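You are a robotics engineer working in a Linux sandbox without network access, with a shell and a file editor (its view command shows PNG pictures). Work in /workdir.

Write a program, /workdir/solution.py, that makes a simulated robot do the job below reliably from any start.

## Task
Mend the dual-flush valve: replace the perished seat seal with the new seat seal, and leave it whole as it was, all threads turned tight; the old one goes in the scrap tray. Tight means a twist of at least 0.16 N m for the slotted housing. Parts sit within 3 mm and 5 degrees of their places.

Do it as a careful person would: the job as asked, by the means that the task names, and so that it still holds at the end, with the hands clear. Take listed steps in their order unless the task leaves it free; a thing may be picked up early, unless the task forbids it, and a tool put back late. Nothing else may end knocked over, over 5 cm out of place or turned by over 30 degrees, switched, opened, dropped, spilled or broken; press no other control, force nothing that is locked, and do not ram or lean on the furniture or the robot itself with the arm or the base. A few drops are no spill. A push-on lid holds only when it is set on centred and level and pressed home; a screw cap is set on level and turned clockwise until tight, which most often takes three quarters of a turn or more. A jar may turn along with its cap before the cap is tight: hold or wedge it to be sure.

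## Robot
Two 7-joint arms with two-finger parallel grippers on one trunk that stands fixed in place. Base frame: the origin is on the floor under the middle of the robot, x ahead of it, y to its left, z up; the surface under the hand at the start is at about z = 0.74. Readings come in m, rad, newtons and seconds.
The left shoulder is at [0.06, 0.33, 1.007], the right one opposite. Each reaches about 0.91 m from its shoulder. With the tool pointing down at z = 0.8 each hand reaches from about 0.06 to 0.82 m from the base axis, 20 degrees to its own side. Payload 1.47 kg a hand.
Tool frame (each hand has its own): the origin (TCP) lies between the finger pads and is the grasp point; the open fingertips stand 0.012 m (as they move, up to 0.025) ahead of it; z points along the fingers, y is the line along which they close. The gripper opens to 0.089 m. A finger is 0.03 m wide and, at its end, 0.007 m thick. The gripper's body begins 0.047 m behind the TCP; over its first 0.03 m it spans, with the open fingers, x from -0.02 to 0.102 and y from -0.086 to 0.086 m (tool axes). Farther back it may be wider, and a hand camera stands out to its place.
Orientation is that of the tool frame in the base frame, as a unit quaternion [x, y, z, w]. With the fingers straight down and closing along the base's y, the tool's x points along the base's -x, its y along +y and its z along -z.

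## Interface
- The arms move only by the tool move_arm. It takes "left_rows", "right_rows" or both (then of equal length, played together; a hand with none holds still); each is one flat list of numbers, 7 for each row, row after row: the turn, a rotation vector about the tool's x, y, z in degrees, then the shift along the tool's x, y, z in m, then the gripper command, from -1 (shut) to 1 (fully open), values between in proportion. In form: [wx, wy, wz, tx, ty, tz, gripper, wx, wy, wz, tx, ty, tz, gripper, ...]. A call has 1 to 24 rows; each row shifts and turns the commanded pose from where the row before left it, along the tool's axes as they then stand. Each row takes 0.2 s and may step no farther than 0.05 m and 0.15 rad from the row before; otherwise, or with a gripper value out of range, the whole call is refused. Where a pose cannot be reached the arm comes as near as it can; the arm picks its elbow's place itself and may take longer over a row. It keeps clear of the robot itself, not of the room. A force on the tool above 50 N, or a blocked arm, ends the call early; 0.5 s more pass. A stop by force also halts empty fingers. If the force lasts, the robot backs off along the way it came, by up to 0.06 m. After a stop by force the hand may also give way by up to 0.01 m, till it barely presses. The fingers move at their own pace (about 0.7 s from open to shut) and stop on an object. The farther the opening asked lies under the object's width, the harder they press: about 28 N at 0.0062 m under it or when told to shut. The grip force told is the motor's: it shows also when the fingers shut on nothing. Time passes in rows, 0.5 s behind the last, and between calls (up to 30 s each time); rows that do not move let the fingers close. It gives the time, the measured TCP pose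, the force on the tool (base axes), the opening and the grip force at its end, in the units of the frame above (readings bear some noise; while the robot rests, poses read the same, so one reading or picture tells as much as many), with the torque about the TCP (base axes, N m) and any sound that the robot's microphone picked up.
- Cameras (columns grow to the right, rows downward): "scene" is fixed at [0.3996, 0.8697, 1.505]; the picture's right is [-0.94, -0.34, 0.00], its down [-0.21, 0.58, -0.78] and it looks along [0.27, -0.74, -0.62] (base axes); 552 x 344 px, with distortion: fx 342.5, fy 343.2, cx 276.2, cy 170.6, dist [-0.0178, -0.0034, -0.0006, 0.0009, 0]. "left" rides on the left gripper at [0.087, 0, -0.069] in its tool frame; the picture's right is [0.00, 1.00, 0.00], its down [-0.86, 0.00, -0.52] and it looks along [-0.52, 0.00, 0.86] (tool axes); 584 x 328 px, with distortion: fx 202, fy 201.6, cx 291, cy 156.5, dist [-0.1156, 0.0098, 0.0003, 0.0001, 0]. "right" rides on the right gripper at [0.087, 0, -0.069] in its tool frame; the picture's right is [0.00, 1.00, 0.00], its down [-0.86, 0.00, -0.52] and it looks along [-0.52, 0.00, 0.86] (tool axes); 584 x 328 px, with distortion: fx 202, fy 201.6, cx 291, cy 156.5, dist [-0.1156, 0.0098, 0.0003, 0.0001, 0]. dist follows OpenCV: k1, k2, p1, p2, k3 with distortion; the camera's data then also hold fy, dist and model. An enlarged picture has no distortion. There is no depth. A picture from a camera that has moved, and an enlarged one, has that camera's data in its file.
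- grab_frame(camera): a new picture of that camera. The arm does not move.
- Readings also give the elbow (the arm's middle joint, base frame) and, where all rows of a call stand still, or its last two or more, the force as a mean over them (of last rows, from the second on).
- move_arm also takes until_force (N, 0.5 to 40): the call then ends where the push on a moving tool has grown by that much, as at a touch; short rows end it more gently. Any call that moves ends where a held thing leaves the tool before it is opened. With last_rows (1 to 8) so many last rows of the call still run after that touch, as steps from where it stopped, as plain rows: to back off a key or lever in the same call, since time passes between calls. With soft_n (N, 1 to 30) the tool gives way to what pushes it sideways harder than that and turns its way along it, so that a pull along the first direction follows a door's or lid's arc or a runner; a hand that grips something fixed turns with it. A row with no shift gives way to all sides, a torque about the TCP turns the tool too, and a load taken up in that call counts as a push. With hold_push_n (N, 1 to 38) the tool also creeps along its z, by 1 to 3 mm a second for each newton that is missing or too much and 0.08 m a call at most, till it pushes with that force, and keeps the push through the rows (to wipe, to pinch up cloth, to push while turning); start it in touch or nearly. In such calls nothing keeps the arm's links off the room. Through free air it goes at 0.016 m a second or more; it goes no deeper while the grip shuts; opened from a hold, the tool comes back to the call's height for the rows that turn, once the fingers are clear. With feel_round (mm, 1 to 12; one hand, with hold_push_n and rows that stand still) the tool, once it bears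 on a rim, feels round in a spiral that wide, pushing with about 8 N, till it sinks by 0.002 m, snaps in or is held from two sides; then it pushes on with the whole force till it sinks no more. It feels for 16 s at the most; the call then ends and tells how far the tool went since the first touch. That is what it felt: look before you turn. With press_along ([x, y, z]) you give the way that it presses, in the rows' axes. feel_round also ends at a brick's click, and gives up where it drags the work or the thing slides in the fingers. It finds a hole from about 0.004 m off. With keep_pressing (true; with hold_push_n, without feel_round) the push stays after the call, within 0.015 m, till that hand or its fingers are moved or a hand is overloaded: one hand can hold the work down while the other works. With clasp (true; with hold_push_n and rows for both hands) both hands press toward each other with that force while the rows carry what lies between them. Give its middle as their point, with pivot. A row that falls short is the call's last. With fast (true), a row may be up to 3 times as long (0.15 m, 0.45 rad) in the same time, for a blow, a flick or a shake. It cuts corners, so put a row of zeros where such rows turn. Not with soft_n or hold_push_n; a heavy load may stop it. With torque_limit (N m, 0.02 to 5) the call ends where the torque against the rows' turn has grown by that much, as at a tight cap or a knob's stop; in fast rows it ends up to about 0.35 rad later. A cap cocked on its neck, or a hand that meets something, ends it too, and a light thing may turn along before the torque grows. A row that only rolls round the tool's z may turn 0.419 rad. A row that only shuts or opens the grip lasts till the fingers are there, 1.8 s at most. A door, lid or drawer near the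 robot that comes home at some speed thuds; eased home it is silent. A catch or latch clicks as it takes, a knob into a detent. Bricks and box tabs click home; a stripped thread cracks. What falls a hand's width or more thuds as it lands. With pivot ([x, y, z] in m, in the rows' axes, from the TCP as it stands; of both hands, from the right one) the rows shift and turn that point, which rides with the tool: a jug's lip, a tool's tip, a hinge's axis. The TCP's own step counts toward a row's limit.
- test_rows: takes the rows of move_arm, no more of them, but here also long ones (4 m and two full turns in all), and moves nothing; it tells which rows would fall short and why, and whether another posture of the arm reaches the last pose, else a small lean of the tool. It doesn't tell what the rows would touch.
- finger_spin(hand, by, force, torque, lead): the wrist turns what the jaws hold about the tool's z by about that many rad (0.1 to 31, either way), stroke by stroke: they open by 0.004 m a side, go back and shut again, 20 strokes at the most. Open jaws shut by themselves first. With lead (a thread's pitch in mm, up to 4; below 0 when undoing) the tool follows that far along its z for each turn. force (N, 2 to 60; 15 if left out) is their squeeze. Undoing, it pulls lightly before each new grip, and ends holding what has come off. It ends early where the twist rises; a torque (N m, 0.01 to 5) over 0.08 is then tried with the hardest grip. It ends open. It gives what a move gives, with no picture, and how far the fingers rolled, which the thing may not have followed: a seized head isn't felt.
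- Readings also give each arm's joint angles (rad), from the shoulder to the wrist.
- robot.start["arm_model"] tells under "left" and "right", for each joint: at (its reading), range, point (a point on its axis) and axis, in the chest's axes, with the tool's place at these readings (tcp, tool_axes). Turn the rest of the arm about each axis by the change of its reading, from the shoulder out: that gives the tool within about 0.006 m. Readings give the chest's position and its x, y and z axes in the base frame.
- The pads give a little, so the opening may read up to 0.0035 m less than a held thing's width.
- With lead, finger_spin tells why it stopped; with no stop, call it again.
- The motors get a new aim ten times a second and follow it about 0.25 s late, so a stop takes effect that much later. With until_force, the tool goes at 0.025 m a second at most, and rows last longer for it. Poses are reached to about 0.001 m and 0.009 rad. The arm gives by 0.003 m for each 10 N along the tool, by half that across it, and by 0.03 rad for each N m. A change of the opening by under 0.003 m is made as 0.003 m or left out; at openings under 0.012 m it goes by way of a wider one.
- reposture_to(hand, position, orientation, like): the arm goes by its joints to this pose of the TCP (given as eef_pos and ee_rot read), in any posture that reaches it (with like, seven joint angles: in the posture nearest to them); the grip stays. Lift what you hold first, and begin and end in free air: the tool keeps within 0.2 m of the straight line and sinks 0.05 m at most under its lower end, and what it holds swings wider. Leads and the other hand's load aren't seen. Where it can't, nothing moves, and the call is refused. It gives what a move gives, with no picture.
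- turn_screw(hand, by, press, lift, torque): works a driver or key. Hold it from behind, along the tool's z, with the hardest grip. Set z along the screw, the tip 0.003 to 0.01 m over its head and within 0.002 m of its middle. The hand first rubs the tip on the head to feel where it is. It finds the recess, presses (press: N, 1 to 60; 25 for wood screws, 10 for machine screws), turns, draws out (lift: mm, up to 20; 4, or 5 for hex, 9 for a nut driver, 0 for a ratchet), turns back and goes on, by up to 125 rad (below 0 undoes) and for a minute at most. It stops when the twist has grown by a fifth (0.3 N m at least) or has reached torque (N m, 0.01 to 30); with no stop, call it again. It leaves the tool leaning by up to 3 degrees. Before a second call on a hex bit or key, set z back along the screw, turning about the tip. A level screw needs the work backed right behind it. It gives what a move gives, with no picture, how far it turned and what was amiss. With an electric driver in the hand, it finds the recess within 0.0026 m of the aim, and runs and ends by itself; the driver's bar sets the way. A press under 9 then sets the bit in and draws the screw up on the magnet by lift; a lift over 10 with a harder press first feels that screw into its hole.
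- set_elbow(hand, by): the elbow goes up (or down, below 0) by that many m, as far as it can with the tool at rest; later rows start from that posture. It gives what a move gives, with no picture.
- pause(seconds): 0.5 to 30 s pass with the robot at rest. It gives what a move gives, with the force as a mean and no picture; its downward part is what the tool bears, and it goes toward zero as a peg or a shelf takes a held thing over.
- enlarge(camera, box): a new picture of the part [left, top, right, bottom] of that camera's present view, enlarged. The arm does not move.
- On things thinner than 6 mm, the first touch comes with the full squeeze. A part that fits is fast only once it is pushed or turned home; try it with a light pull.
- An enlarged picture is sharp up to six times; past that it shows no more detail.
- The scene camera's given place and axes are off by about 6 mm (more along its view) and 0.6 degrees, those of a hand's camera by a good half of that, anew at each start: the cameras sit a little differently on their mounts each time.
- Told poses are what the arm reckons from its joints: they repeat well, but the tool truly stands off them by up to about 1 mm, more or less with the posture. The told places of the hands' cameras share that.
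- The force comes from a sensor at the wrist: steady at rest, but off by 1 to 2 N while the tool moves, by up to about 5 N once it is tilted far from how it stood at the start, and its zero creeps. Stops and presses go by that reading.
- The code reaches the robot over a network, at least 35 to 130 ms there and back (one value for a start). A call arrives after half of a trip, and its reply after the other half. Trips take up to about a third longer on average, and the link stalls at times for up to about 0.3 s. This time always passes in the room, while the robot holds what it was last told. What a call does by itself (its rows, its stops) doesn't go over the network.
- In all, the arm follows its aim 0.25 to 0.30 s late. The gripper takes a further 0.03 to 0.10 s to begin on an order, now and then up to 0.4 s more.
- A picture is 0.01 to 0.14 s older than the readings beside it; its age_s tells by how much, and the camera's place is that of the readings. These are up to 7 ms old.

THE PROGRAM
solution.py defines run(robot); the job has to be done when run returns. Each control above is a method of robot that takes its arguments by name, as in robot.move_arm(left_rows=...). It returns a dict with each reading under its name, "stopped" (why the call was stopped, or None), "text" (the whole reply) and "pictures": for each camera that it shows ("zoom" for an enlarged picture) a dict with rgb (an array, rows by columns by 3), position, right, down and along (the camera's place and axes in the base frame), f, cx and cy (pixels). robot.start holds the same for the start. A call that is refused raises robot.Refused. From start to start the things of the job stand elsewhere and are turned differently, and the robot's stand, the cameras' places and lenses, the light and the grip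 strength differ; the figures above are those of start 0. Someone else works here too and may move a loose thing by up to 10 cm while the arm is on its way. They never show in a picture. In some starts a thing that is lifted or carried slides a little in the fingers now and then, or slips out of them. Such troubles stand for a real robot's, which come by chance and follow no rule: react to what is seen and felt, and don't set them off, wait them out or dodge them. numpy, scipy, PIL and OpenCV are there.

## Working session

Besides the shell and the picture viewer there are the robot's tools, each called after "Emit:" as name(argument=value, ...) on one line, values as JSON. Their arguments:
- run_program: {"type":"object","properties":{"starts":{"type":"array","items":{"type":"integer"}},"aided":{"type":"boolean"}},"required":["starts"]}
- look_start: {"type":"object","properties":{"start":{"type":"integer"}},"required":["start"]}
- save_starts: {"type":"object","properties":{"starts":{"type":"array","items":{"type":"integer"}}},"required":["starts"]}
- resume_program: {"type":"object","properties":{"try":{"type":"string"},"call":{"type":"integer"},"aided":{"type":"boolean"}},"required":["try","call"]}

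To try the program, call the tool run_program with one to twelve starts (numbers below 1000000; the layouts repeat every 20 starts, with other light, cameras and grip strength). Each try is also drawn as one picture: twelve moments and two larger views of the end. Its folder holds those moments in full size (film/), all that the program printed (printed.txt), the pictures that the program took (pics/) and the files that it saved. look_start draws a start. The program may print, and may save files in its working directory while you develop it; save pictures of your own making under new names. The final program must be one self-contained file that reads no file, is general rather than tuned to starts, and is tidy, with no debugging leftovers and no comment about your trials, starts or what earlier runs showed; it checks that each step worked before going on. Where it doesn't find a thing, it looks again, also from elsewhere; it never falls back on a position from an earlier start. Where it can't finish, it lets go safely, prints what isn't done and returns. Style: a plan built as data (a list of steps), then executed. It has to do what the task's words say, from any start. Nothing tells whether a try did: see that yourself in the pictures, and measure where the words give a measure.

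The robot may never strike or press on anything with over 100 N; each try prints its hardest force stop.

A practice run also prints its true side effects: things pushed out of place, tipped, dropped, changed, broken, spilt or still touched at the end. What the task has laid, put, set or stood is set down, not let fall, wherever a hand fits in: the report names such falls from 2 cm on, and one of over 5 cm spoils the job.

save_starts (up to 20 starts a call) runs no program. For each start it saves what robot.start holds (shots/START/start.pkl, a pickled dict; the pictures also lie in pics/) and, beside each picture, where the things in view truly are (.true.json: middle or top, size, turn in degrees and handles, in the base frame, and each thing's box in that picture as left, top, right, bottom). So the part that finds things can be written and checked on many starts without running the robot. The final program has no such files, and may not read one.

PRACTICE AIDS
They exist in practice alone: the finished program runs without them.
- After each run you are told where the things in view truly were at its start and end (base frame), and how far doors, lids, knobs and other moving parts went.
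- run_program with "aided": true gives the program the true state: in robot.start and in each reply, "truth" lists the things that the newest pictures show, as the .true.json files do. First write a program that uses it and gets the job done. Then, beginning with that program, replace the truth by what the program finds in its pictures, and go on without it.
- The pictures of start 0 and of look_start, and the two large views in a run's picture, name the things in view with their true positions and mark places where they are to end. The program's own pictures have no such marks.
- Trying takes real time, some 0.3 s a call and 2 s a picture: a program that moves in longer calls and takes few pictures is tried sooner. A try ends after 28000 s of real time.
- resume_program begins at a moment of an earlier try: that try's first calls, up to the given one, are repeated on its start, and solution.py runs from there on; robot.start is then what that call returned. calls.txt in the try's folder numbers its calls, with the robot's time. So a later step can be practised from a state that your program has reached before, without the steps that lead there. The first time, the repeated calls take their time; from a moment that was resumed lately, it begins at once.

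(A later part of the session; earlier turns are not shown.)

```bash
cd /workdir; sed -n 1,560p dev/p2.py
```

```text
# ---------------------------------------------------------------- pinching

FULL_GAP = 0.0888
PAD = 0.015             # half a finger's width
WRIST = 0.247           # how far it lies behind the TCP
LEAN = 42               # degrees: the gripper's body clears the tube, and its camera the table
LEAN_RANGE = (-68, 45)  # between these the hand can bring its fingertips down on the table
LEANS = (LEAN, -48, 32, 22, -30, 0)
SWING = 16              # degrees by which a hand heads outward, away from its wrist's stop
SWINGS = np.array([SWING, 8, 26, 36, 46, 58, 72, *range(90, 346, 15)])


def fingertips(gap):
    """How far the fingertips stand ahead of the TCP at this opening."""
    return float(np.interp(gap, [0.022, 0.036, 0.046, 0.058, 0.07, FULL_GAP],
                           [0.025, 0.0246, 0.0236, 0.0217, 0.019, 0.0123]))


def lowest_corner(axes, gap):
    """The height of the fingers' lowest corner over the TCP."""
    return axes[2, 2] * fingertips(gap) - abs(axes[2, 0]) * PAD


def hand_balls(gap):
    """Balls (x, y, z, radius) in the tool's axes that cover the fingers, the gripper's body and its camera."""
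    tip, y = fingertips(gap), gap / 2
    half = np.array([[-0.01, y + 0.004, tip - 0.005, 0.006], [0.01, y + 0.004, tip - 0.005, 0.006],
                     [-0.009, y + 0.007, tip - 0.025, 0.008], [0.009, y + 0.007, tip - 0.025, 0.008],
                     [0.0, y + 0.012, -0.03, 0.016], [0.0, 0.055, -0.07, 0.026],
                     [0.087, 0.015, -0.076, 0.016], [0.087, 0.04, -0.076, 0.016],
                     [0.045, 0.015, -0.09, 0.02], [0.0, 0.015, -0.1, 0.036], [-0.037, 0.0, -0.095, 0.02],
                     [0.0, 0.0, -0.17, 0.048]])
    return np.concatenate([half, half * [1, -1, 1, 1]])


def pinch_place(part, fix, axes, floor=0.0):
    """Where the TCP is when it pinches a part, the fingertips staying over the floor.

    A standing part is taken with the fingers' lowest corner. Any other is taken with the middle of the
    fingertips, short enough of its far end for the hand to stand it on that end."""
    height, tip, corner = part.shape.height, fingertips(part.width), lowest_corner(axes, part.width)
    if fix.tilt < 20:
        edge = np.clip(-axes[2, 0] / math.sin(math.radians(LEAN)), -1, 1) * PAD
        position = at_height(fix.base - axes @ [edge, 0, tip], fix.base[2] + part.pinch - corner)
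    else:
        aslant, crosswise, along = fix.axis @ axes
        depth = min(part.pinch + 0.006 * abs(along) + PAD * abs(aslant), height + 0.002)
        level = height / 2 if abs(crosswise) > 0.7 else height - depth if along > 0.3 else depth
        position = fix.base + level * fix.axis - (tip - 0.006) * axes[:, 2]
    return at_height(position, max(position[2], floor + 0.001 - corner))


def standoff(part, fix, axes):
    """From where the hand pinches a part to where its camera sees the part whole."""
    sole = part.shape.sole(fix.axis)
    if sole > 0.035 and abs(axes[2, 0]) > 0.1:
        return 0.01 * UP - 0.055 * unit(axes[:, 2] * [1, 1, 0])
    return (0.035 + sole / 2) * UP


def landing(part, axis):
    """The lean with which to set down a part whose axis points this way in the tool, and the part's tilt then.

    It is stood upright where the hand can lean that far, and else laid on its side."""
    if abs(axis[1]) > 0.7:
        return 20.0, 90.0
    upright = math.degrees(math.atan2(-axis[0], -axis[2]))
    lean = np.clip(upright, *LEAN_RANGE)
    if abs(upright - lean) <= part.rights:
        return lean, abs(upright - lean)
    sideways = upright - math.copysign(90, upright)
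    lean = np.clip(sideways, *LEAN_RANGE)
    return lean, 90 + abs(sideways - lean)


@dataclass(frozen=True)
class Block:
    """Something to keep clear of: an upright square with this half side, grown all round by the radius."""
    place: Fix
    radius: float
    top: float
    half: float = 0.0
    hollow: bool = False

    def beside(self, points):
        """How far the points lie from it, heights left aside."""
        over = np.abs((points - self.place.base) @ self.place.axes[:, :2]) - self.half
        distance = np.linalg.norm(np.maximum(over, 0), axis=-1) + np.minimum(over.max(-1), 0)
        return (np.abs(distance) if self.hollow else distance) - self.radius


def clearance(balls, blocks):
    """The least distance between any of the balls (x, y, z, radius) and any of the blocks."""
    gaps = [np.maximum(block.beside(balls[..., :3]), balls[..., 2] - block.top) - balls[..., 3] for block in blocks]
    return np.min(gaps, axis=(0, -1))


# ---------------------------------------------------------------- the arms

SWIFT, FAST, BRISK, SLOW = 0.0499, 0.04, 0.005, 0.0025      # m a row
REACH = 0.82            # from the shoulder, for the hand leaning forward
EASY_POSTURE = [1.2, -0.5, -0.45, 1.7, -0.25, 1.9, -2.4]
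IN_REACH, OTHER_POSTURE = "every row is in reach", "another posture"


class Mishap(Exception):
    """Something went wrong that another try may put right."""


class Arm:
    """One arm with its gripper and camera. Moves are reckoned from where it last reported to be."""

    def __init__(self, robot, side):
        self.robot, self.side, self.reading = robot, side, robot.start
        self.outward = 1 if side == "left" else -1
        chest_axes = np.array(robot.start["chest axes"])
        self.shoulder = robot.start["chest position"] + robot.start["arm_model"][side]["point"][0] @ chest_axes
        self.opening = FULL_GAP
        self.frame = robot.start["pictures"][side]
        told = View(self.frame)
        self.mount = self.axes.T @ (told.eye - self.position), self.axes.T @ told.axes

    def read(self, name):
        return np.array(self.reading[f"{self.side}_{name}"])

    @property
    def position(self):
        return self.read("eef_pos")

    @property
    def axes(self):
        return Rotation.from_quat(self.read("ee_rot")).as_matrix()

    @property
    def ahead(self):
        return level_axes(self.axes)[:, 0]

    @property
    def gap(self):
        return float(self.read("finger_gap"))

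    @property
    def pressing(self):
        return self.read("gripper_force") > 0.45

    @property
    def twisted(self):
        """Whether the upper arm, the wrist or the hand is turned over from the easy posture."""
        _, _, upper_roll, _, wrist_roll, wrist_bend, hand_roll = self.read("joint angles")
        return max(upper_roll, wrist_roll, hand_roll) > 1 or wrist_roll < -1 and wrist_bend < 0.1

    def towards(self, points):
        return unit((points - self.shoulder) * [1, 1, 0])

    def facing(self, points, lean, swing=SWING):
        x, y, _ = self.towards(points).T
        return tool_axes(np.degrees(np.arctan2(y, x)) + self.outward * swing, lean)

    def strain(self, *points):
        """How hard the worst of these places is to work at, as a distance from the shoulder."""
        distances = apart(points, self.shoulder)
        return max(*distances, *(1.17 - distances))

    def effort(self, positions, axes):
        """A cost for poses: off the easy heading, at a stretch, or so flat ahead that the wrist nears the table."""
        out, side, fingers = self.towards(positions), axes[..., 1], axes[..., 2]
        swing = self.outward * np.degrees(np.arctan2(-np.sum(side * out, -1), np.cross(out, side)[..., 2]))
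        stretch = np.linalg.norm(positions - WRIST * fingers - self.shoulder, axis=-1)
        flatness = np.abs(np.sum(fingers * out, -1)) * ramp(fingers[..., 2], -0.6, -0.3)
        heading = 0.0001 * np.abs(swing - SWING) + 0.005 * (swing < 5)
        return np.where(stretch < 0.71, heading + 0.3 * np.maximum(stretch - 0.63, 0) + 0.06 * flatness, np.inf)

    def balls(self, gap, positions, axes):
        """Balls (x, y, z, radius) that cover the hand, the wrist and the forearm in these poses."""
        hand, positions = hand_balls(gap), positions[..., None, :]
        wrist = positions - WRIST * axes[..., None, :, 2]
        forearm = wrist + 0.12 * unit(self.shoulder + 0.3 * UP - wrist)
        middles = np.concatenate([positions + hand[:, :3] @ np.swapaxes(axes, -1, -2), wrist, forearm], -2)
        return np.insert(middles, 3, np.append(hand[:, 3], [0.075, 0.06]), -1)

    def rows(self, stops, pace, turn_pace=0.13):
        rows, position, axes = [], self.position, self.axes
        for goal, goal_axes in stops:
            turn = Rotation.from_matrix(axes.T @ goal_axes).as_rotvec()
            count = max(1, math.ceil(max(np.linalg.norm(goal - position) / pace, np.linalg.norm(turn) / turn_pace)))
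            for _ in range(count):
                rows.append([*np.degrees(turn / count), *((goal - position) @ axes / count)])
                axes = axes @ spin(turn / count)
            position = goal
        return rows

    def packed(self, rows):
        grip = min(1.0, 2 * self.opening / FULL_GAP - 1)
        return {f"{self.side}_rows": [float(number) for row in rows for number in (*row, grip)]}

    def verdict(self, *stops):
        return self.robot.test_rows(**self.packed(self.rows(stops, 1.0, 1.5)))["text"]

    def reaches(self, *stops):
        return IN_REACH in self.verdict(*stops)

    def play(self, rows, **limit):
        """Run the rows; True if a limit ended them, or a report of a loss while the fingers still press on rubber."""
        for first in range(0, len(rows), 24):
            self.reading = self.robot.move_arm(**self.packed(rows[first:first + 24]), **limit)
            why = self.reading["stopped"]
            if why and limit and ("as was asked" in why or "torque" in why):
                return True
            if why and "left the tool" in why and self.opening and self.pressing:
                return True
            if why or "out of reach" in self.reading["text"]:
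                raise Mishap(why or "a pose was out of reach")
        return False

    def move(self, *stops, pace=FAST):
        if self.play(self.rows(stops, pace)):
            self.play(self.rows(stops[-1:], pace))

    def shift(self, step, pace=FAST):
        self.move((self.position + step, self.axes), pace=pace)

    def feel(self, step, force, pace=BRISK):
        """Shift until done or until something pushes back with this force; True if something did."""
        return self.play(self.rows([(self.position + step, self.axes)], pace), until_force=force)

    def creep(self, goal, force=6, pace=BRISK):
        """Go to a place close to things, along a way that should be free."""
        for _ in range(2):
            if not self.feel(goal - self.position, force, pace):
                return
        raise Mishap("something is in the hand's way")

    def roll(self, degrees, pace=20, lead=0.0, **limit):
        """Turn about the tool's z, advancing by lead for each turn; True if the limit ended it."""
        count = max(1, math.ceil(abs(degrees) / pace))
        return self.play([[0, 0, degrees / count, 0, 0, lead * degrees / count / 360]] * count, **limit)

    def wait(self, seconds):
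        self.reading = self.robot.pause(seconds=seconds)

    def set_opening(self, opening):
        self.opening = opening
        for _ in range(3):
            self.reading = self.robot.move_arm(**self.packed([[0.0] * 6]))
            if "left the tool" not in (self.reading["stopped"] or ""):
                break

    def reposture(self, position, axes):
        """Go to a pose by the joints, in the easiest posture; False if there is no way there."""
        try:
            self.reading = self.robot.reposture_to(hand=self.side, position=position.tolist(), like=EASY_POSTURE,
                                                   orientation=Rotation.from_matrix(axes).as_quat().tolist())
        except self.robot.Refused:
            return False
        return True

    def view(self, picture):
        eye, axes = self.mount
        return View(picture, self.position + self.axes @ eye, self.axes @ axes)

    def look(self, at=None, radius=None):
        """A whole picture, or an enlarged one of a ball of this radius round a point."""
        if at is not None:
            whole = self.view(self.frame)
            half = whole.size / whole.size[1] * whole.focal[0] * radius / max((at - whole.eye) @ whole.axes[:, 2], 0.05)
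            if half[1] < 0.45 * whole.size[1]:
                half = np.maximum(half, whole.size / 12)
                middle = np.clip(whole.project(at), half, whole.size - half)
                box = [int(round(edge)) for edge in (*(middle - half), *(middle + half))]
                return self.view(self.robot.enlarge(camera=self.side, box=box)["pictures"]["zoom"])
        return self.view(self.robot.grab_frame(camera=self.side)["pictures"][self.side])

    def calibrate(self):
        """Learn how the camera truly sits from where it sees its own open fingers; True if it did."""
        self.set_opening(FULL_GAP)
        eye, axes = self.mount
        picture = self.look(self.position + self.axes @ [0, 0, -0.003], 0.04).picture
        view, fingers = View(picture, eye, axes), OpenFingers()
        shifts = lattice((-0.0105, 0.0105, 0.0015), (-0.0105, 0.0105, 0.0015), (-0.015, 0.015, 0.0025)) @ axes.T
        guess = match(view, fingers, None, shifts, slack=0.001)
        found = fit(view, fingers, guess, [0.005] * 3, [0.35] * 3, Fix(np.zeros(3)))
        if found.quality > 0.7:
            self.mount = found.axes.T @ (eye - found.base), found.axes.T @ axes
        return found.quality > 0.7


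# ---------------------------------------------------------------- the job

class Job:
    """What is known about the bench, and the actions that the plan is made of."""

    def __init__(self, robot):
        self.robot = robot
        self.arms = [Arm(robot, side) for side in ("left", "right")]
        self.arm = self.main = self.arms[0]
        self.calibrated = set()
        self.table = TABLE
        self.tube = self.plate = self.tray = self.board = self.bench_view = None
        self.on_tube = {part: part.seat for part in (CAP, COLLAR, HOUSING, RING, FLOAT, DISC, OLD_SEAL)}
        self.lying = {}         # parts off the valve: where each was last seen
        self.held = self.hold = self.held_width = None  # the part in the hand, its pose in the tool, its width there
        self.spent = []         # the tool's axes in approaches that came to nothing
        self.balked = None      # the arm that last failed to get at the part sought
        self.misses = []        # places where a close look didn't show the part sought
        self.wound = 0.0        # degrees by which the wrist is rolled over the housing
        self.screwed = THREAD_TURN      # degrees by which the housing is screwed on

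    # -------- getting about

    def safe_height(self):
        """The TCP's height at which the hand and what it holds pass over everything."""
        return self.table + TUBE_HEIGHT + 0.066 + (max(self.held.pinch, 0.0) if self.held else 0.0)

    def rise(self):
        if self.arm.position[2] < self.safe_height() - 0.005:
            self.arm.move((at_height(self.arm.position, self.safe_height()), self.arm.axes), pace=SWIFT)

    def above(self, positions):
        return at_height(positions, np.maximum(positions[..., 2], self.safe_height()))

    def arrive(self, position, axes):
        """Go over everything to above a pose, in a posture that can go down to it; False if there is none."""
        arm, stops = self.arm, [(self.above(position), axes), (position, axes)]
        self.rise()
        verdict = arm.verdict(*stops)
        if OTHER_POSTURE in verdict or IN_REACH in verdict and arm.twisted and not self.held:
            self.untwist(position, axes)
            verdict = arm.verdict(*stops)
        if IN_REACH in verdict:
            arm.move(stops[0])
        return IN_REACH in verdict

    def travel(self, position, axes):
        if not self.arrive(position, axes):
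            raise Mishap("the place is out of reach")

    def untwist(self, position, axes):
        """Go by the joints to well above a place, or short of it if it is far, in the arm's easiest posture."""
        arm = self.arm

        def aloft(position, axes):
            wrist = position - WRIST * axes[:, 2]
            back = max(apart(wrist, arm.shoulder) - 0.48, 0) * arm.towards(wrist)
            return at_height(position - back, self.safe_height() + 0.06), axes

        self.rise()
        if arm.reaches(aloft(arm.position, arm.axes)):
            arm.move(aloft(arm.position, arm.axes))
        if not arm.reposture(*aloft(position, axes)):
            self.rest(arm)
            arm.reposture(*aloft(position, axes))
        if self.held and not self.holding():
            raise Mishap(f"the {self.held.name} has left the fingers")

    def descend(self, position):
        """Go above a place and straight down to it, gently from the height of the tallest loose part on."""
        arm, gentle = self.arm, position[2] + np.clip(self.table + 0.17 - position[2], 0.02, 0.13)
        gentle = max(gentle, self.safe_height() - 0.13) if self.held else gentle
        if arm.position[2] > gentle:
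            arm.move((at_height(position, arm.position[2]), arm.axes), (at_height(position, gentle), arm.axes))
        arm.creep(position, 8)

    def rest(self, arm):
        """Put an arm away at its own side, untwisting it if that can be done."""
        position = at_height(arm.shoulder + [0.3, 0.1 * arm.outward, 0], self.table + 0.43)
        poses = [(position, arm.facing(position, lean, 25)) for lean in (0, LEAN)]
        if arm.position[2] < position[2] - 0.08:
            arm.move((at_height(arm.position, max(arm.position[2], self.safe_height())), arm.axes))
        if (arm.twisted or not arm.reaches(poses[0])) and arm.reposture(*poses[0]):
            return
        for pose in poses:
            if arm.reaches(pose):
                arm.move(pose)
                return
        raise Mishap(f"the {arm.side} arm finds no way to its side")

    def use(self, arm):
        """Work with this arm from now on."""
        if arm is not self.arm:
            self.rest(self.arm)
            self.arm = arm
        for step in ([0, 0, 0], [-0.04, 0.05, 0], [0.08, 0.0, 0.0]):
            if arm not in self.calibrated:
                arm.shift(np.array(step) * [1, -arm.outward, 1])
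                if arm.calibrate():
                    self.calibrated.add(arm)
        if arm not in self.calibrated:
            raise Mishap("the camera can't make out its own fingers")

    def use_best_for(self, *points):
        """Take the main arm if it reaches these places well, else the better one for all, else for the first."""
        def strain(arm, count=None):
            return arm.strain(*points[:count]) + 0.2 * (arm is self.balked)

        best = self.main if strain(self.main) < 0.78 else min(self.arms, key=strain)
        self.use(best if strain(best) < REACH else min(self.arms, key=lambda arm: strain(arm, 1)))

    def hover(self, point):
        """Go to where the camera looks down on a point from the safe height; False if the arm can't."""
        arm = self.arm
        out, distance = arm.towards(point), apart(point, arm.shoulder)
        position = self.above(arm.shoulder * [1, 1, 0] + out * np.clip(distance - 0.1, 0.38, 0.62))
        slope = math.degrees(math.atan2(position[2] + 0.04 - point[2], (point - position) @ out + 0.1))
        return self.arrive(position, arm.facing(point, np.clip(76 - slope, 0, LEAN), 10))

    def overlook(self, point, radius=None):
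        self.hover(point)
        return self.arm.look(point if radius else None, radius)

    def lookouts(self, around):
        """Views down on one point after the other, until the whole bench has been seen."""
        points = lattice((0.26, 0.74, 0.24), (-0.6, 0.6, 0.3), (self.table, self.table, 1))
        points = points[np.argsort(apart(points, around))]
        for arm in sorted(self.arms, key=lambda arm: arm is not self.arm)[:1 if self.held else 2]:
            for point in points[np.abs(apart(points, arm.shoulder) - 0.6) < 0.26]:
                self.use(arm)
                if self.hover(point):
                    yield arm.look()

    # -------- keeping clear

    def floor(self, points):
        """The height of what things rest on at these places."""
        return self.table + (PLATE * (self.plate.beside(points) < 0) if self.plate else 0.0)

    def blocks(self, but=None):
        tube = Fix(self.tube)
        blocks = [self.plate, Block(tube, 0.057, self.table + 0.073),
                  Block(tube, 0.03 if HOUSING in self.on_tube else 0.012, self.tube[2]),
                  Block(self.tray, 0.004, self.table + 0.036, 0.063, hollow=True),
                  Block(self.board, 0.083, self.table + 0.006), Block(self.board, 0.02, self.table + PEDESTAL)]
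        for part, fix in self.lying.items():
            if part is not but:
                middle, length = part.shape.middle(fix), part.shape.height * math.sin(math.radians(fix.tilt))
                top = middle[2] + part.shape.sole(-fix.axis)
                blocks.append(Block(Fix(middle), math.hypot(part.shape.radius, length / 2), top))
        return blocks

    def choose(self, part, positions, axes, costs, floor):
        """Go above the best of these poses round a part, by room, reach and their own costs; gives its number."""
        blocks = [block for block in self.blocks(part) if block.top > floor + 0.003]
        room = clearance(self.arm.balls(part.opening, positions, axes), blocks)
        cramp = np.where(room < -0.012, np.inf, 10 * np.maximum(0.002 - room, 0) - np.minimum(room, 0.02))
        costs = costs + cramp + self.arm.effort(self.above(positions), axes)
        for _ in range(16):
            repeats = sum(np.sum(axes * spent, (1, 2)) > 2.94 for spent in self.spent)
            best = int(np.argmin(costs + 0.02 * repeats))
            if costs[best] == np.inf:
                break
            self.spent.append(axes[best])
            if self.arrive(positions[best], axes[best]):
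                return best
            costs[best] = np.inf
        self.balked = None if self.held else self.arm
        raise Mishap(f"the hand can't get at the place of the {part.name}")

    def free_spots(self, part):
        """Bare places on the table, and their costs: least for those near the valve that are in the way of nothing."""
        arm, blocks = self.arm, self.blocks(part)
        spots = at_height(self.tube, self.table) + lattice((-0.32, -0.08, 0.02), (-0.46, 0.46, 0.02), (0, 0, 1))
        spots = spots[np.abs(apart(spots, arm.shoulder) - 0.6) < 0.14]
        rim = self.bench_view.project(spots[:, None] + lattice((-0.06, 0.06, 0.02), (-0.04, 0.04, 0.02), (0, 0, 1)))
        spots = spots[np.mean(sample(self.bench_view.tint("table"), rim) * self.bench_view.shows(rim), -1) > 0.85]
        if not len(spots):
            raise Mishap("no bare place on the table is to be seen")

        def hand_at(part, bases, back=0.0):
            axes = arm.facing(bases, LEAN)
            grasp = pinch_place(part, Fix(np.zeros(3)), tool_axes(0, LEAN), -1.0) - [back, 0, 0]
            return arm.balls(part.opening, bases + axes @ (grasp @ tool_axes(0, LEAN)), axes)

        seat = self.tube + OLD_SEAL.seat * UP
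        visits = np.concatenate([hand_at(other, fix.base) for other, fix in self.lying.items() if other is not part]
                                + [hand_at(OLD_SEAL, self.tray.base)]
                                + [hand_at(OLD_SEAL, seat, back) for back in (0.0, 0.06)])
        beside = apart(spots[:, None], visits[:, :3]) - part.shape.radius
        rooms = np.array([clearance(hand_at(part, spots), blocks),
                          np.min(np.maximum(beside, visits[:, 2] - self.table - part.shape.height) - visits[:, 3], -1),
                          np.min([block.beside(spots) for block in blocks], 0) - part.shape.radius - 0.035])
        wanted = 0.08 if part is HOUSING else 0.04
        cramp = 4 * np.maximum(wanted - rooms, 0) + 40 * np.maximum(0.015 - rooms, 0)
        return spots, apart(spots, self.tube) + cramp.sum(0)

    # -------- finding things

    def bench_grid(self, z, around=None, radius=0.14, step=0.003):
        if around is None:
            return lattice((0.15, 0.95, 0.004), (-0.85, 0.85, 0.004), (z, z, 1))
        return at_height(around, z) + lattice((-radius, radius, step), (-radius, radius, step), (0, 0, 1))

    def footings(self, part, *region):
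        """Places in a region of the bench on which a part may rest."""
        grid = self.bench_grid(self.table, *region)
        grid = at_height(grid, self.floor(grid))
        if self.tube is not None:
            grid = grid[apart(grid, self.tube) > 0.04]
        return np.concatenate([grid, at_height(grid, self.table + PEDESTAL)]) if part is NEW_SEAL else grid

    def spot_valve(self, view):
        """The tube's top, from a blue cap with a yellow collar under it; None if the view has none."""
        tops = self.bench_grid(self.table + TUBE_HEIGHT)
        collars = tops + (COLLAR.seat + 0.01) * UP + COLLAR.shape.radius * unit((view.eye - tops) * [1, 1, 0])
        yellow = cv2.dilate(view.tint(COLLAR.colour), np.ones((5, 5)))
        tops = tops[sample(yellow, view.project(collars)) > 0.5]
        found = len(tops) and match(view, CAP.shape, CAP.colour, tops + CAP.seat * UP, slack=0.004)
        return found.base - CAP.seat * UP if found and found.quality > 0.55 else None

    def spot_plate(self, view):
        """The stand's plate, turned so that the bare table shows beyond its edges and not within them."""
        place, bare = at_height(self.tube, self.table + PLATE), view.tint("table")
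        edge = lattice((1, 1, 1), (-0.9, 0.9, 0.1), (0, 0, 1))
        edges = np.concatenate(edge @ turned(np.arange(0, 360, 90)))

        def contrast(axes):
            outer, inner = (sample(bare, view.project(place + half * edges @ axes.T)) for half in (0.093, 0.075))
            return np.mean(outer - inner)

        return Block(Fix(place, max(turned(np.arange(0, 90, 2)), key=contrast)), 0.002, place[2], 0.08)

    def spot_tray(self, view, around=None):
        """Where the scrap tray stands; None if the view doesn't show it whole."""
        found = match(view, TRAY, "red", self.bench_grid(self.table, around, 0.16, 0.006), slack=0.02)
        points = self.bench_grid(self.table + TRAY.height / 2, found.base, 0.13, 0.002)
        red = (sample(view.tint("red"), view.project(points)) > 0.5).astype(np.uint8).reshape(131, 131)
        count, labels = cv2.connectedComponents(cv2.morphologyEx(red, cv2.MORPH_CLOSE, np.ones((3, 3))))
        if found.quality < 0.6 or count < 2:
            return None
        tray = points[labels.ravel() == 1 + np.bincount(labels.ravel())[1:].argmax(), :2]
        middle, sides, yaw = cv2.minAreaRect((tray * 1000).astype(np.float32))
        return Fix(np.append(np.divide(middle, 1000), self.table), turned(yaw)) if 105 < min(sides) < 175 else None

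    def spot_part(self, view, part, around=None, ruled_out=()):
        """Where a part lies on the bench, roughly; None if the view doesn't show it."""
        footings = self.footings(part, around)
        for place in ruled_out:
            footings = footings[apart(footings, place) > 0.025]
        for other, fix in self.lying.items():
            if other is not part:
                footings = footings[apart(footings, other.shape.middle(fix)) > other.shape.radius]
        found = guesses(view, part, footings, part.ends, 0.003)
        if found[0].quality < 0.85:
            found += guesses(view, part, footings, part.tilted([90], 20), 0.003)
        return max((fix for fix in found if fix.quality > 0.5), key=lambda fix: fix.quality, default=None)

    def examine(self, part, rough):
        """Make out from above how a part lies, its quality telling for edges and colour both; None if it doesn't."""
        arm, middle, size = self.arm, part.shape.middle(rough), max(part.shape.radius, part.shape.height / 2)
        ahead, aside, _ = (middle - arm.position) @ level_axes(arm.axes)
        if not -0.1 < ahead < 0.3 or abs(aside) > 0.15:
            self.hover(middle)
        view, footings = arm.look(middle, 0.02 + 1.3 * size), self.footings(part, middle, 0.01 + 0.3 * size, 0.002)
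        found = make_out(view, part, footings, self.lying[part])
        if not found:
            return None
        likeness = found.quality * guess_at(view, part, part.shape.footing(found)[None], found.axes, 0.002).quality
        slant = unit(view.eye - middle) @ found.axis
        if part.one_way and abs(slant) < 0.3:       # seen side on, its ends look alike
            self.hover(middle + math.copysign(0.2, slant * arm.axes[:, 1] @ found.axis) * arm.axes[:, 1])
            view = arm.look(middle, 0.02 + 1.3 * size)
```

```bash
cd /workdir; sed -n 560,1200p dev/p2.py
```

```text
            view = arm.look(middle, 0.02 + 1.3 * size)
            either = best_pose(view, part.bored, [found, part.flipped(found)], [], self.lying[part])
            found = either if either.quality > 0.6 else found
        return Fix(found.base, found.axes, likeness)

    def sightings(self, part, last):
        """Whatever looks like a part, first round its last place and then all over the bench."""
        ruled_out = []
        for number, view in enumerate(self.views_from([self.overlook(last, 0.14)], last)):
            for _ in range(3):
                rough = self.spot_part(view, part, None if number else last, ruled_out)
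                if not rough:
                    break
                ruled_out.append(part.shape.middle(rough))
                found = self.examine(part, rough)
                if found:
                    yield found

    def first_seen(self, spot, views, what):
        for view in views:
            found = spot(view)
            if found is not None:
                return found
        raise Mishap(f"the {what} is nowhere to be seen")

    def views_from(self, first_views, around):
        yield from first_views
        yield from self.lookouts(around)

    def find_tray(self):
        views = self.views_from([self.overlook(self.tray.base)], self.tray.base)
        self.tray = self.first_seen(self.spot_tray, views, "scrap tray")

    def find_lying(self, part, goal):
        """Search until something is surely the part, or else take the likeliest thing on the bench for it."""
        last, best, best_trust = part.shape.footing(self.lying[part]), None, 0.4
        self.use_best_for(last, goal)
        self.arm.opening = FULL_GAP
        for found in self.sightings(part, last):
            middle = part.shape.middle(found)
            misses = sum(apart(middle, place) < 0.04 for place in self.misses)
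            trust = found.quality + 0.3 * (apart(middle, last) < 0.12) - 0.2 * misses
            if trust > best_trust:
                best, best_trust = found, trust
            if trust > 0.72:
                break
        if not best:
            self.misses = []
            raise Mishap(f"the {part.name} is nowhere to be seen")
        self.lying[part] = best

    def measure(self, part, rough):
        """Where exactly a part lies that is close before the hand; None if it isn't there."""
        middle = part.shape.middle(rough)
        view = self.arm.look(middle, 0.028 + 0.6 * part.shape.height)
        ends = part.ends if part is DISC or not rough.on_end else [np.eye(3)]
        footings = self.footings(part, middle, 0.016, 0.002)
        poses = guesses(view, part, footings, [rough.axes @ end for end in ends], 0.002)
        shape = part.shape if rough.on_end else part.bored
        found = best_pose(view, shape, [] if part.leans(rough) else poses, poses, rough)
        return found if found.quality > 0.5 else None

    def measure_on_tube(self, part):
        """Where a part sits on the tube, seen from the hand's place before it; None if it isn't there."""
        seat, frame, span = self.tube + part.seat * UP, level_axes(self.arm.axes), part.shape.height + 0.008
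        view = self.arm.look(seat + span / 2 * UP, 0.03 + span / 2)
        grid = seat + lattice((0, 0, 1), (-0.002, 0.002, 0.001), (-0.003, 0.008, 0.001)) @ frame.T
        guess = match(view, part.shape, None if part.grey else part.colour, grid, frame, 0.0015)
        centred = Fix(at_height(seat, guess.base[2]), frame)
        found = best_fit(view, part.shape, guess, [0.001, 0.0015, 0.003], [3, 3, 0], centred)
        return found if guess.quality > 0.4 and found.quality > 0.5 else None

    def gauge(self):
        """Measure how the held part has slid and tipped in the fingers; gives the picture if that could be seen."""
        arm, part, expected = self.arm, self.held, self.held_fix()
        view = arm.look(expected.base + (part.shape.height / 2 - 0.008) * UP, 0.028 + 0.45 * part.shape.height)
        shape = Squashed(part.shape, min(arm.gap / part.width, 1.0)) if part.rubber else part.shape
        play = ([0.001, 0.0004, 0.006], [4, 5, 0]) if part.rubber else ([0.003, 0.0004, 0.006], [0.5, 5, 0])
        pivot, best = arm.position + 0.015 * arm.axes[:, 2], Fix(expected.base)
        for tip in (0, -8, 8, -16, 16):
            turn = spin(math.radians(tip) * arm.axes[:, 1])
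            prior = Fix(pivot + turn @ (expected.base - pivot), turn @ expected.axes)
            grid = prior.base + lattice((0, 0, 1), (0, 0, 1), (-0.016, 0.010, 0.0005))
            guess = match(view, shape, None if part.grey else part.colour, grid, prior.axes, 0.0012)
            found = best_fit(view, shape, guess, *play, prior)
            if guess.quality > 0.25 and found.quality > best.quality + (0.1 if tip else 0.0):
                best = found
            if best.quality > 0.7:
                break
        if not self.holding():
            raise Mishap(f"the {part.name} has left the fingers")
        if best.quality < 0.35:
            return None
        self.hold = Fix(arm.axes.T @ (best.base - arm.position), arm.axes.T @ best.axes, best.quality)
        return view

    # -------- taking and leaving parts

    def holding(self):
        return self.arm.pressing and (self.held.rubber or abs(self.arm.gap - self.held_width) < 0.0025)

    def held_fix(self):
        return Fix(self.arm.position + self.arm.axes @ self.hold.base, self.arm.axes @ self.hold.axes)

    def close_on(self, part, fix):
        """Shut the fingers on a part, which centres it and lines it up between them."""
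        arm, was_on_tube = self.arm, self.on_tube.pop(part, None) is not None
        axis, middle = fix.axis @ arm.axes, (part.shape.middle(fix) - arm.position) @ arm.axes * [1, 0, 1]
        kept, side = ([0, 1, 0], [1, 0, 0]) if abs(axis[1]) > 0.7 else ([1, 0, 1], [0, 1, 0])
        axis = unit(axis * kept)
        self.hold = Fix(middle - part.shape.height / 2 * axis, np.column_stack([np.cross(side, axis), side, axis]))
        arm.set_opening(part.grip)
        self.held, self.held_width = part, arm.gap
        widths = [part.width] if was_on_tube else [part.width, 2 * part.shape.radius, part.shape.height]
        yields = part.rubber and not was_on_tube
        if not (arm.pressing and (yields or any(abs(arm.gap - width) < 0.003 for width in widths))):
            self.lying[part] = Fix(at_height(fix.base, self.table))
            self.misses.append(fix.base)
            self.let_go()
            raise Mishap(f"the fingers missed the {part.name}")
        self.lying.pop(part, None)
        self.spent, self.misses, self.balked = [], [], None

    def let_go(self, opening=None):
        self.arm.set_opening(opening or self.held.opening)
        self.held = None

    def stand_before_valve(self, part, level):
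        """Bring the open hand to a little before where it would pinch a part on the tube; gives that place."""
        arm = self.arm
        axes = arm.facing(self.tube, LEAN)
        position = pinch_place(part, Fix(self.tube + level * UP), axes)
        before = position - 0.06 * level_axes(axes)[:, 0]
        arm.opening = part.opening
        if apart(arm.position, before) > 0.01 or np.trace(axes.T @ arm.axes) < 2.99:
            self.travel(before, axes)
        self.descend(before)
        return position

    def pull_off(self, part):
        """Pinch a part on the tube and lift it over the tube's top."""
        arm, level = self.arm, self.on_tube[part]
        arm.creep(self.stand_before_valve(part, level))
        self.close_on(part, Fix(self.tube + level * UP))
        if arm.feel(0.014 * UP, 25 if part is CAP else 14, 0.004):
            self.let_go()
            self.on_tube[part] = level
            arm.shift(-0.06 * arm.ahead, 0.015)
            if part is HOUSING:
                self.screwed = 120
                self.unscrew()
            raise Mishap(f"the {part.name} doesn't come off")
        if part.rubber:     # it goes soft as it leaves the tube, and would drop back if that took long
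            arm.shift(0.249 * UP, SWIFT)
        else:
            arm.shift((self.tube[2] + 0.018 - self.held_fix().base[2]) * UP, 0.012)
        self.gauge()
        if self.held_fix().base[2] < self.tube[2] + 0.008:
            arm.shift(0.012 * UP, 0.012)

    def grasps(self, part, fix):
        """Ways to pinch a lying part: the cost, the tool's axes, and the part's pose with its future top up."""
        poses, found = [fix], []
        if not (part.one_way or fix.on_end):
            poses.append(part.flipped(fix))
        along = math.degrees(math.atan2(fix.axis[1], fix.axis[0])) + np.arange(0, 360, 15)
        for lean in LEANS:
            for axes in self.arm.facing(fix.base, lean, SWINGS) if fix.on_end else tool_axes(along, lean):
                askew = abs(axes[:, 1] @ fix.axis)
                if askew < 0.3 or askew > 0.99 and part.shape.height < 0.06 and not part.rubber:
                    for pose in poses:
                        cost = 0.03 * askew + 0.0008 * landing(part, axes.T @ pose.axis)[1]
                        found.append((cost + (0.0 if lean == LEAN and pose.tilt < 16 else 0.05), axes, pose))
        return found

    def pick_up(self, part):
        """Pinch a part that lies on the bench and lift it; True if it is held upright in the usual way."""
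        arm, footing = self.arm, part.shape.footing(self.lying[part])
        floor = min(footing[2], self.floor(footing) + 0.005)
        costs, all_axes, poses = zip(*self.grasps(part, self.lying[part]))
        positions = np.array([pinch_place(part, pose, axes, floor) for pose, axes in zip(poses, all_axes)])
        arm.opening = part.opening
        best = self.choose(part, positions, np.array(all_axes), np.array(costs), footing[2])
        axes, pose = all_axes[best], poses[best]
        away = standoff(part, pose, axes)
        self.descend(positions[best] + away)
        found = self.measure(part, pose)
        if not found:
            self.misses.append(footing)
            self.lying[part] = Fix(footing)
            raise Mishap(f"the {part.name} isn't where it seemed to be")
        footing = part.shape.footing(found)
        position = pinch_place(part, found, axes, min(footing[2], self.floor(footing) + 0.005))
        arm.creep(position + min(away[2], arm.position[2] - position[2]) * UP)
        arm.creep(position + 0.005 * UP, 4)
        if arm.feel(position - arm.position, 3, SLOW):
            arm.shift(0.001 * UP)
        self.close_on(part, found)
        arm.shift((0.049 if part.rubber else 0.03) * UP, SWIFT if part.rubber else 0.006)
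        usual = found.tilt < 16 and np.allclose(axes[2], tool_axes(0, LEAN)[2])
        if usual:
            self.gauge()
        return usual

    def take(self, part, goal):
        """End with a part held in the usual way by an arm that reaches the goal, righting it or handing it on first."""
        for _ in range(6):
            if self.held:
                usual = False
            elif part in self.on_tube:
                self.use_best_for(self.tube, goal)
                self.pull_off(part)
                usual = True
            else:
                self.find_lying(part, goal)
                self.use_best_for(self.lying[part].base, goal)
                usual = self.pick_up(part)
            if usual and self.arm.strain(goal) < REACH:
                return
            self.set_down()
        raise Mishap(f"the {part.name} won't stand upright")

    def lay(self, places, costs, lean, opening):
        """Bring the held part down on the best of these places until it rests, let go and draw back."""
        arm, part, level = self.arm, self.held, tool_axes(0, lean)
        footing = part.shape.footing(Fix(level @ self.hold.base, level @ self.hold.axes))
        footing[2] = min(footing[2], lowest_corner(level, arm.gap))
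        swings = np.tile(SWINGS, len(places))
        places, costs = np.repeat(places, len(SWINGS), 0), np.repeat(costs, len(SWINGS))
        all_axes = arm.facing(places, lean, swings)
        positions = places - all_axes @ (footing @ level)
        # A part laid on its side is best taken again if its top doesn't point away from the arm.
        costs = costs + 0.05 * np.maximum(np.sum((all_axes @ self.hold.axis) * arm.towards(places), -1) - 0.2, 0)
        position = positions[self.choose(part, positions, all_axes, costs, places[0, 2])]
        self.descend(position + 0.018 * UP)
        for _ in range(3):
            arm.feel((position[2] - 0.008 - arm.position[2]) * UP, 2.5, SLOW)
            if arm.position[2] < position[2] + 0.005:
                break
        self.lying[part], self.spent = self.held_fix(), []
        self.let_go(opening)
        arm.creep(arm.position + standoff(part, self.lying[part], arm.axes))

    def set_down(self):
        """Put the held part on a free spot of the table, upright if the hand can turn it that far."""
        spots, costs = self.free_spots(self.held)
        self.lay(spots, 0.1 * costs, landing(self.held, self.hold.axis)[0], self.held.opening)

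    def slip_on(self):
        """Lower the held part over the tube to its seat and leave it there."""
        arm, part = self.arm, self.held
        axes = arm.facing(self.tube, LEAN)
        over = self.tube + 0.014 * UP - axes @ self.hold.base
        self.travel(over, axes)
        arm.creep(over)
        view, tube = self.gauge(), Fix(self.tube, level_axes(axes))
        if view is None or self.held_fix().tilt > (14 if part.rubber else 4):
            raise Mishap(f"the {part.name} doesn't sit right in the fingers")
        if part is not HOUSING:
            grid = self.tube + lattice((0, 0, 1), (-0.01, 0.01, 0.001), (-0.003, 0.003, 0.001)) @ tube.axes.T
            seen = fit(view, TUBE, match(view, TUBE, None, grid, tube.axes, 0.001), [0.001, 0.004, 0.002], prior=tube)
            tube = seen if seen.quality > 0.7 else tube
        if apart(tube.base, self.tube) > 0.004:
            raise Mishap("the valve has shifted")
        if part.shape.height > 0.03:    # a tall part has to be plumb
            arm.move((arm.position, spin(np.cross(self.held_fix().axis, UP)) @ arm.axes))
        self.find_mouth(tube.base)
        self.slide_down(tube.base[2] + part.seat)
        if part is CAP:
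            self.snap_on()
        else:
            arm.feel((tube.base[2] + part.seat - (0.003 if part.rubber else 0.004) - self.held_fix().base[2]) * UP,
                     3 if part.rubber else 5, 0.002)
        self.on_tube[part] = part.seat
        self.let_go()
        arm.shift(0.003 * UP)
        arm.shift(-0.06 * arm.ahead, 0.015)

    def find_mouth(self, top):
        """Ease the held part's bore over the tube's top, trying nearer and farther, which the camera judges worst."""
        arm, part = self.arm, self.held
        over = top + (0.003 - (part.shape.height - 0.004 if part is HOUSING else 0.0)) * UP
        for ahead in (0.0, 0.002, -0.002, 0.004, -0.004):
            for _ in range(2):
                arm.creep(arm.position + over + ahead * arm.ahead - self.held_fix().base, pace=SLOW)
            arm.feel(-0.008 * UP, 5, 0.001)
            if self.held_fix().base[2] < over[2] - 0.0055:
                return
        raise Mishap(f"the {part.name} doesn't go over the tube")

    def slide_down(self, seat):
        """Lower the held part to this height, giving way to whatever pushes it sideways."""
        arm, part = self.arm, self.held
        unloaded, stalls = arm.read("contact_force"), 0
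        snug = seat + (0.009 if part is CAP else 0.003)
        while arm.feel((snug - self.held_fix().base[2]) * UP, 5, 0.003) and self.held_fix().base[2] > snug:
            push = (arm.read("contact_force") - unloaded) * [1, 1, 0]
            stalls += 1
            if stalls > (1 if part.rubber else 8):
                raise Mishap(f"the {part.name} catches on its way down")
            arm.shift(0.0007 * push / max(np.linalg.norm(push), 0.5) + 0.0005 * UP)
            if stalls % 3 == 0:
                self.gauge()

    def snap_on(self):
        """Press the held cap home: it must be heard to snap, or else withstand a light pull."""
        arm = self.arm
        for force in (18, 25):
            arm.feel(-0.04 * UP, force, 0.002)
            if "snap" in arm.reading.get("heard", "") or arm.feel(0.008 * UP, 3, 0.001):
                return
        raise Mishap(f"the {CAP.name} doesn't snap on")

    # -------- the thread

    def straddle(self):
        """Put the open fingers round the housing from above; gives the height at which the palm meets the tube."""
        self.use(self.main)
        arm = self.arm
        axes = arm.facing(self.tube, 0)
        ahead, entry = level_axes(axes)[:, 0], self.tube - 0.037 * UP
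        arm.opening, self.wound = 0.079, 0.0
        if apart(arm.position, entry - 0.07 * ahead) > 0.03 or arm.twisted:
            self.travel(entry - 0.07 * ahead, arm.facing(self.tube, 30))
        arm.move((entry - 0.07 * ahead + 0.013 * UP, arm.facing(self.tube, 20)), (entry - 0.05 * ahead, axes))
        arm.creep(entry, 8)
        arm.opening = 0.072
        for _ in range(3):
            touched = arm.feel((self.tube[2] - 0.053 - arm.position[2]) * UP, 2.5, 0.002)
            if abs(arm.position[2] - (self.tube[2] - 0.046)) < 0.0035 and touched:
                return arm.position[2]
        raise Mishap("the palm doesn't find the tube's top")

    def wind(self, goal, pace=20, lead=0.0, **limit):
        """Roll the wrist to this angle (degrees, clockwise from above); True if the limit ended it."""
        before, turn = self.arm.axes, goal - self.wound
        try:
            return self.arm.roll(turn, pace, lead, **limit)
        finally:
            rolled = math.degrees(math.atan2(self.arm.axes[:, 0] @ before[:, 1], self.arm.axes[:, 0] @ before[:, 0]))
            self.wound += turn / 2 + (rolled - turn / 2 + 180) % 360 - 180

    def turn_housing(self, goal, pace=20, **limit):
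        """Wind the gripped housing along its thread; True if the limit ended it."""
        before = self.wound
        try:
            return self.wind(goal, pace, THREAD_PITCH, **limit)
        finally:
            self.screwed += self.wound - before

    def grip_housing(self, angle, height):
        arm = self.arm
        arm.shift((height - arm.position[2]) * UP)
        self.wind(angle)
        arm.shift(at_height(self.tube, height) - arm.position)
        arm.set_opening(0.0)
        if abs(arm.gap - HOUSING.width) > 0.003:
            raise Mishap("the fingers missed the housing")

    def unstraddle(self):
        arm = self.arm
        arm.set_opening(0.079)
        arm.shift((self.tube[2] - 0.037 - arm.position[2]) * UP)
        self.wind(0.0)
        back = arm.position - 0.07 * arm.ahead
        arm.move((back, arm.axes), (back - 0.01 * arm.ahead + 0.02 * UP, arm.facing(self.tube, LEAN)), pace=0.015)

    def stroke_ends(self):
        """The wrist angles between which it turns the housing: anticlockwise end first."""
        return (-STROKE, 0.0) if self.main.outward > 0 else (0.0, STROKE)

    def tightening_stroke(self, height):
        """Turn the housing clockwise as far as one grip goes; True if it came tight."""
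        arm, (low, high) = self.arm, self.stroke_ends()
        self.grip_housing(low, height)
        unloaded = arm.read("ft_torque")[2]
        if self.turn_housing(high, 12, torque_limit=0.1):
            for _ in range(16):
                if abs(arm.read("ft_torque")[2] - unloaded) > TIGHT:
                    return True
                self.wind(self.wound + 2.5)
        arm.set_opening(0.072)
        return False

    # -------- the plan's actions

    def survey(self):
        start = [View(self.robot.start["pictures"][camera]) for camera in ("left", "right", "scene")]
        for arm in self.arms:
            self.rest(arm)
        middle = np.array([0.6, 0.0, self.table])
        tube = self.first_seen(self.spot_valve, self.views_from(start, middle), "valve")
        self.main = min(self.arms, key=lambda arm: apart(arm.shoulder, tube))
        self.use(self.main)
        self.bench_view = self.overlook(at_height(tube, self.table) - [0.17, 0, 0])
        views = [self.bench_view, *start]
        self.tray = self.first_seen(self.spot_tray, self.views_from(views, tube), "scrap tray")
        seal = self.first_seen(lambda view: self.spot_part(view, NEW_SEAL), self.views_from(views, tube), NEW_SEAL.name)
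        self.lying[NEW_SEAL] = self.board = Fix(NEW_SEAL.shape.footing(seal))
        self.use(self.main)
        axes = self.arm.facing(tube, LEAN)
        frame = level_axes(axes)
        for back, up, doubt in ((0.09, 0.075, 0.024), (0.045, 0.015, 0.006)):
            position = pinch_place(CAP, Fix(tube + CAP.seat * UP), axes) + frame @ [-back, 0, up]
            if up > 0.05:
                self.travel(position, axes)
            self.arm.move((position, axes), pace=0.02)
            view = self.arm.look(tube - 0.02 * UP, 0.04 + doubt)
            grid = tube + CAP.seat * UP + lattice(*[(-doubt, doubt, doubt / 8)] * 3) @ frame.T
            cap = match(view, CAP.shape, CAP.colour, grid, frame, 0.0015 + doubt / 24)
            found = best_fit(view, VALVE_HEAD, Fix(cap.base - CAP.seat * UP, frame), [0.02] * 3)
            if cap.quality < 0.6 or found.quality < 0.7:
                raise Mishap("the valve's head isn't where it seemed to be")
            tube = found.base
        self.tube, self.table = tube, tube[2] - TUBE_HEIGHT
        self.plate = self.spot_plate(self.bench_view)

    def follow_valve(self):
        """Look down on the tube's mouth, and take note if the stand has shifted."""
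        self.use(self.main)
        self.arm.opening = FULL_GAP
        position = self.above(self.tube - 0.02 * self.arm.towards(self.tube))
        if CAP not in self.on_tube and self.arrive(position, self.arm.facing(self.tube, 15)):
            view, grid = self.arm.look(self.tube, 0.045), self.bench_grid(self.tube[2], self.tube, 0.03, 0.001)
            found = fit(view, TUBE_MOUTH, match(view, TUBE_MOUTH, None, grid, slack=0.001), [0.003, 0.003, 0])
            if found.quality > 0.7 and apart(found.base, self.tube) > 0.0025:
                self.plate.place.base += found.base - self.tube
                self.tube = found.base

    def park(self, part):
        """Take a part off the valve and stand it on the table."""
        self.take(part, self.tube)
        self.set_down()
        found = self.measure(part, Fix(self.lying[part].base))
        if not found:
            raise Mishap(f"the {part.name} doesn't stand where it was set down")
        self.lying[part] = found

    def unscrew(self):
        palm = self.straddle()
        low, high = self.stroke_ends()
        while self.screwed > 12:
            self.grip_housing(high, palm + 0.002)
            self.turn_housing(high - min(self.screwed, 25), 4)
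            self.turn_housing(max(low, self.wound - self.screwed))
            self.arm.set_opening(0.072)
        self.screwed = 0.0
        self.unstraddle()

    def scrap(self, part):
        """Lay a part in the scrap tray."""
        if part in self.lying and self.lies_in_tray(part):
            return
        self.take(part, self.tray.base)
        self.find_tray()
        place = self.tray.base + 0.004 * UP - 0.012 * self.arm.towards(self.tray.base)
        self.lay(place[None], np.zeros(1), 32, part.width + 0.008)
        if not self.lies_in_tray(part):
            raise Mishap(f"the {part.name} isn't seen in the scrap tray")

    def lies_in_tray(self, part):
        self.use_best_for(self.tray.base)
        self.arm.opening = FULL_GAP
        self.find_tray()
        floor = self.tray.base + 0.004 * UP + lattice(*[(-0.04, 0.04, 0.003)] * 2, (0, 0, 1)) @ self.tray.axes.T
        found = guess_at(self.arm.look(self.tray.base, 0.1), part, floor, np.eye(3), 0.003)
        if found.quality > 0.35:
            self.lying[part] = found
        return found.quality > 0.35

    def refit(self, part):
        """Put a part on the valve and see that it sits in its place."""
        self.take(part, self.tube)
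        self.slip_on()
        if part is not HOUSING:
            self.check_seated(part)

    def check_seated(self, part):
        found = self.measure_on_tube(part)
        if not found:
            raise Mishap(f"the {part.name} isn't seen on the valve")
        level = found.base[2] - self.tube[2]
        rise, tilt = (0.0016, 4.2) if part.rubber else (0.0025, 5.0)
        if level > part.seat + rise or found.tilt > tilt:
            self.on_tube[part] = max(level, part.seat)
            raise Mishap(f"the {part.name} isn't down on its seat")

    def tighten(self):
        """Screw the housing on until the wrist feels it tight, and see that this took the whole thread."""
        palm = self.straddle()
        tight = any(self.tightening_stroke(palm + 0.004) for _ in range(6))
        self.unstraddle()
        if not tight:
            raise Mishap("the housing doesn't come tight")
        if self.screwed < THREAD_TURN - 180:
            self.screwed += 90
            self.unscrew()
            raise Mishap("the housing binds before it is down")

    def stand_clear(self):
        """Take the hands clear, first lowering anything still held until it rests."""
        if self.held:
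            self.arm.feel((self.table - self.arm.position[2]) * UP, 4)
            self.let_go()
        self.rise()
        self.rest(self.arm)

    # -------- after a mishap

    def give_up_hold(self):
        """Open the fingers, noting where their part is to be looked for: on the tube first, if it was near that."""
        part, base = self.held, self.held_fix().base
        if apart(base, self.tube) < 0.07 and base[2] > self.tube[2] + part.seat - 0.01:
            self.on_tube[part] = part.seat
        else:
            self.lying[part] = Fix(at_height(base, self.table))
        self.let_go()

    def regain(self):
        """End with the hand empty and up in the clear, having set down what it still held."""
        arm = self.arm
        arm.wait(1.5)
        if self.held and not self.holding():
            self.give_up_hold()
        if self.tube is not None and not self.held and apart(arm.position, self.tube) < 0.02 and arm.axes[2, 2] < -0.99:
            self.unstraddle()
        elif arm.position[2] < self.safe_height() - 0.03 and arm.feel(0.02 * UP, 15) and self.held:
            if apart(self.held_fix().base, self.tube) < 0.01:
                self.give_up_hold()
        if not arm.reaches((self.above(arm.position), arm.axes)):
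            arm.move((self.above(arm.position - 0.05 * arm.towards(arm.position)), arm.facing(arm.position, LEAN)))
        self.rise()
        if self.held:
            if abs(landing(self.held, self.hold.axis)[0] - LEAN) < 20 and self.held_fix().tilt < 20:
                self.gauge()
            self.set_down()
            self.rise()
        if self.tube is not None:
            self.follow_valve()


# ---------------------------------------------------------------- the plan

TRIES = 8
PLAN = [
    ("find the valve, the new seal and the scrap tray", Job.survey),
    ("take off the top cap", Job.park, CAP),
    ("take off the stop collar", Job.park, COLLAR),
    ("unscrew the housing", Job.unscrew),
    ("take off the housing", Job.park, HOUSING),
    ("take off the ballast ring", Job.park, RING),
    ("take off the float", Job.park, FLOAT),
    ("take off the lift disc", Job.park, DISC),
    ("lay the perished seal in the scrap tray", Job.scrap, OLD_SEAL),
    ("see that the valve stands where it stood", Job.follow_valve),
    ("fit the new seal", Job.refit, NEW_SEAL),
    ("fit the lift disc", Job.refit, DISC),
    ("fit the float", Job.refit, FLOAT),
    ("fit the ballast ring", Job.refit, RING),
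    ("fit the housing", Job.refit, HOUSING),
    ("screw the housing tight", Job.tighten),
    ("fit the stop collar", Job.refit, COLLAR),
    ("press on the top cap", Job.refit, CAP),
    ("take the hands clear", Job.stand_clear),
]


def attempt(job, title, action, *parts):
    """Carry out a step, trying again after a mishap; True if it was done."""
    for _ in range(TRIES):
        try:
            action(job, *parts)
            return True
        except (Mishap, job.robot.Refused) as mishap:
            print(f"Trouble while trying to {title}: {mishap}")
        for _ in range(TRIES):
            try:
                job.regain()
                break
            except (Mishap, job.robot.Refused) as mishap:
                print(f"Trouble while getting clear: {mishap}")
    return False


def run(robot):
    job = Job(robot)
    for number, step in enumerate(PLAN):
        if not attempt(job, *step):
            attempt(job, *PLAN[-1])
            print("Not done: " + "; ".join(title for title, *_ in PLAN[number:-1]))
            return
    print("The valve is mended.")
```

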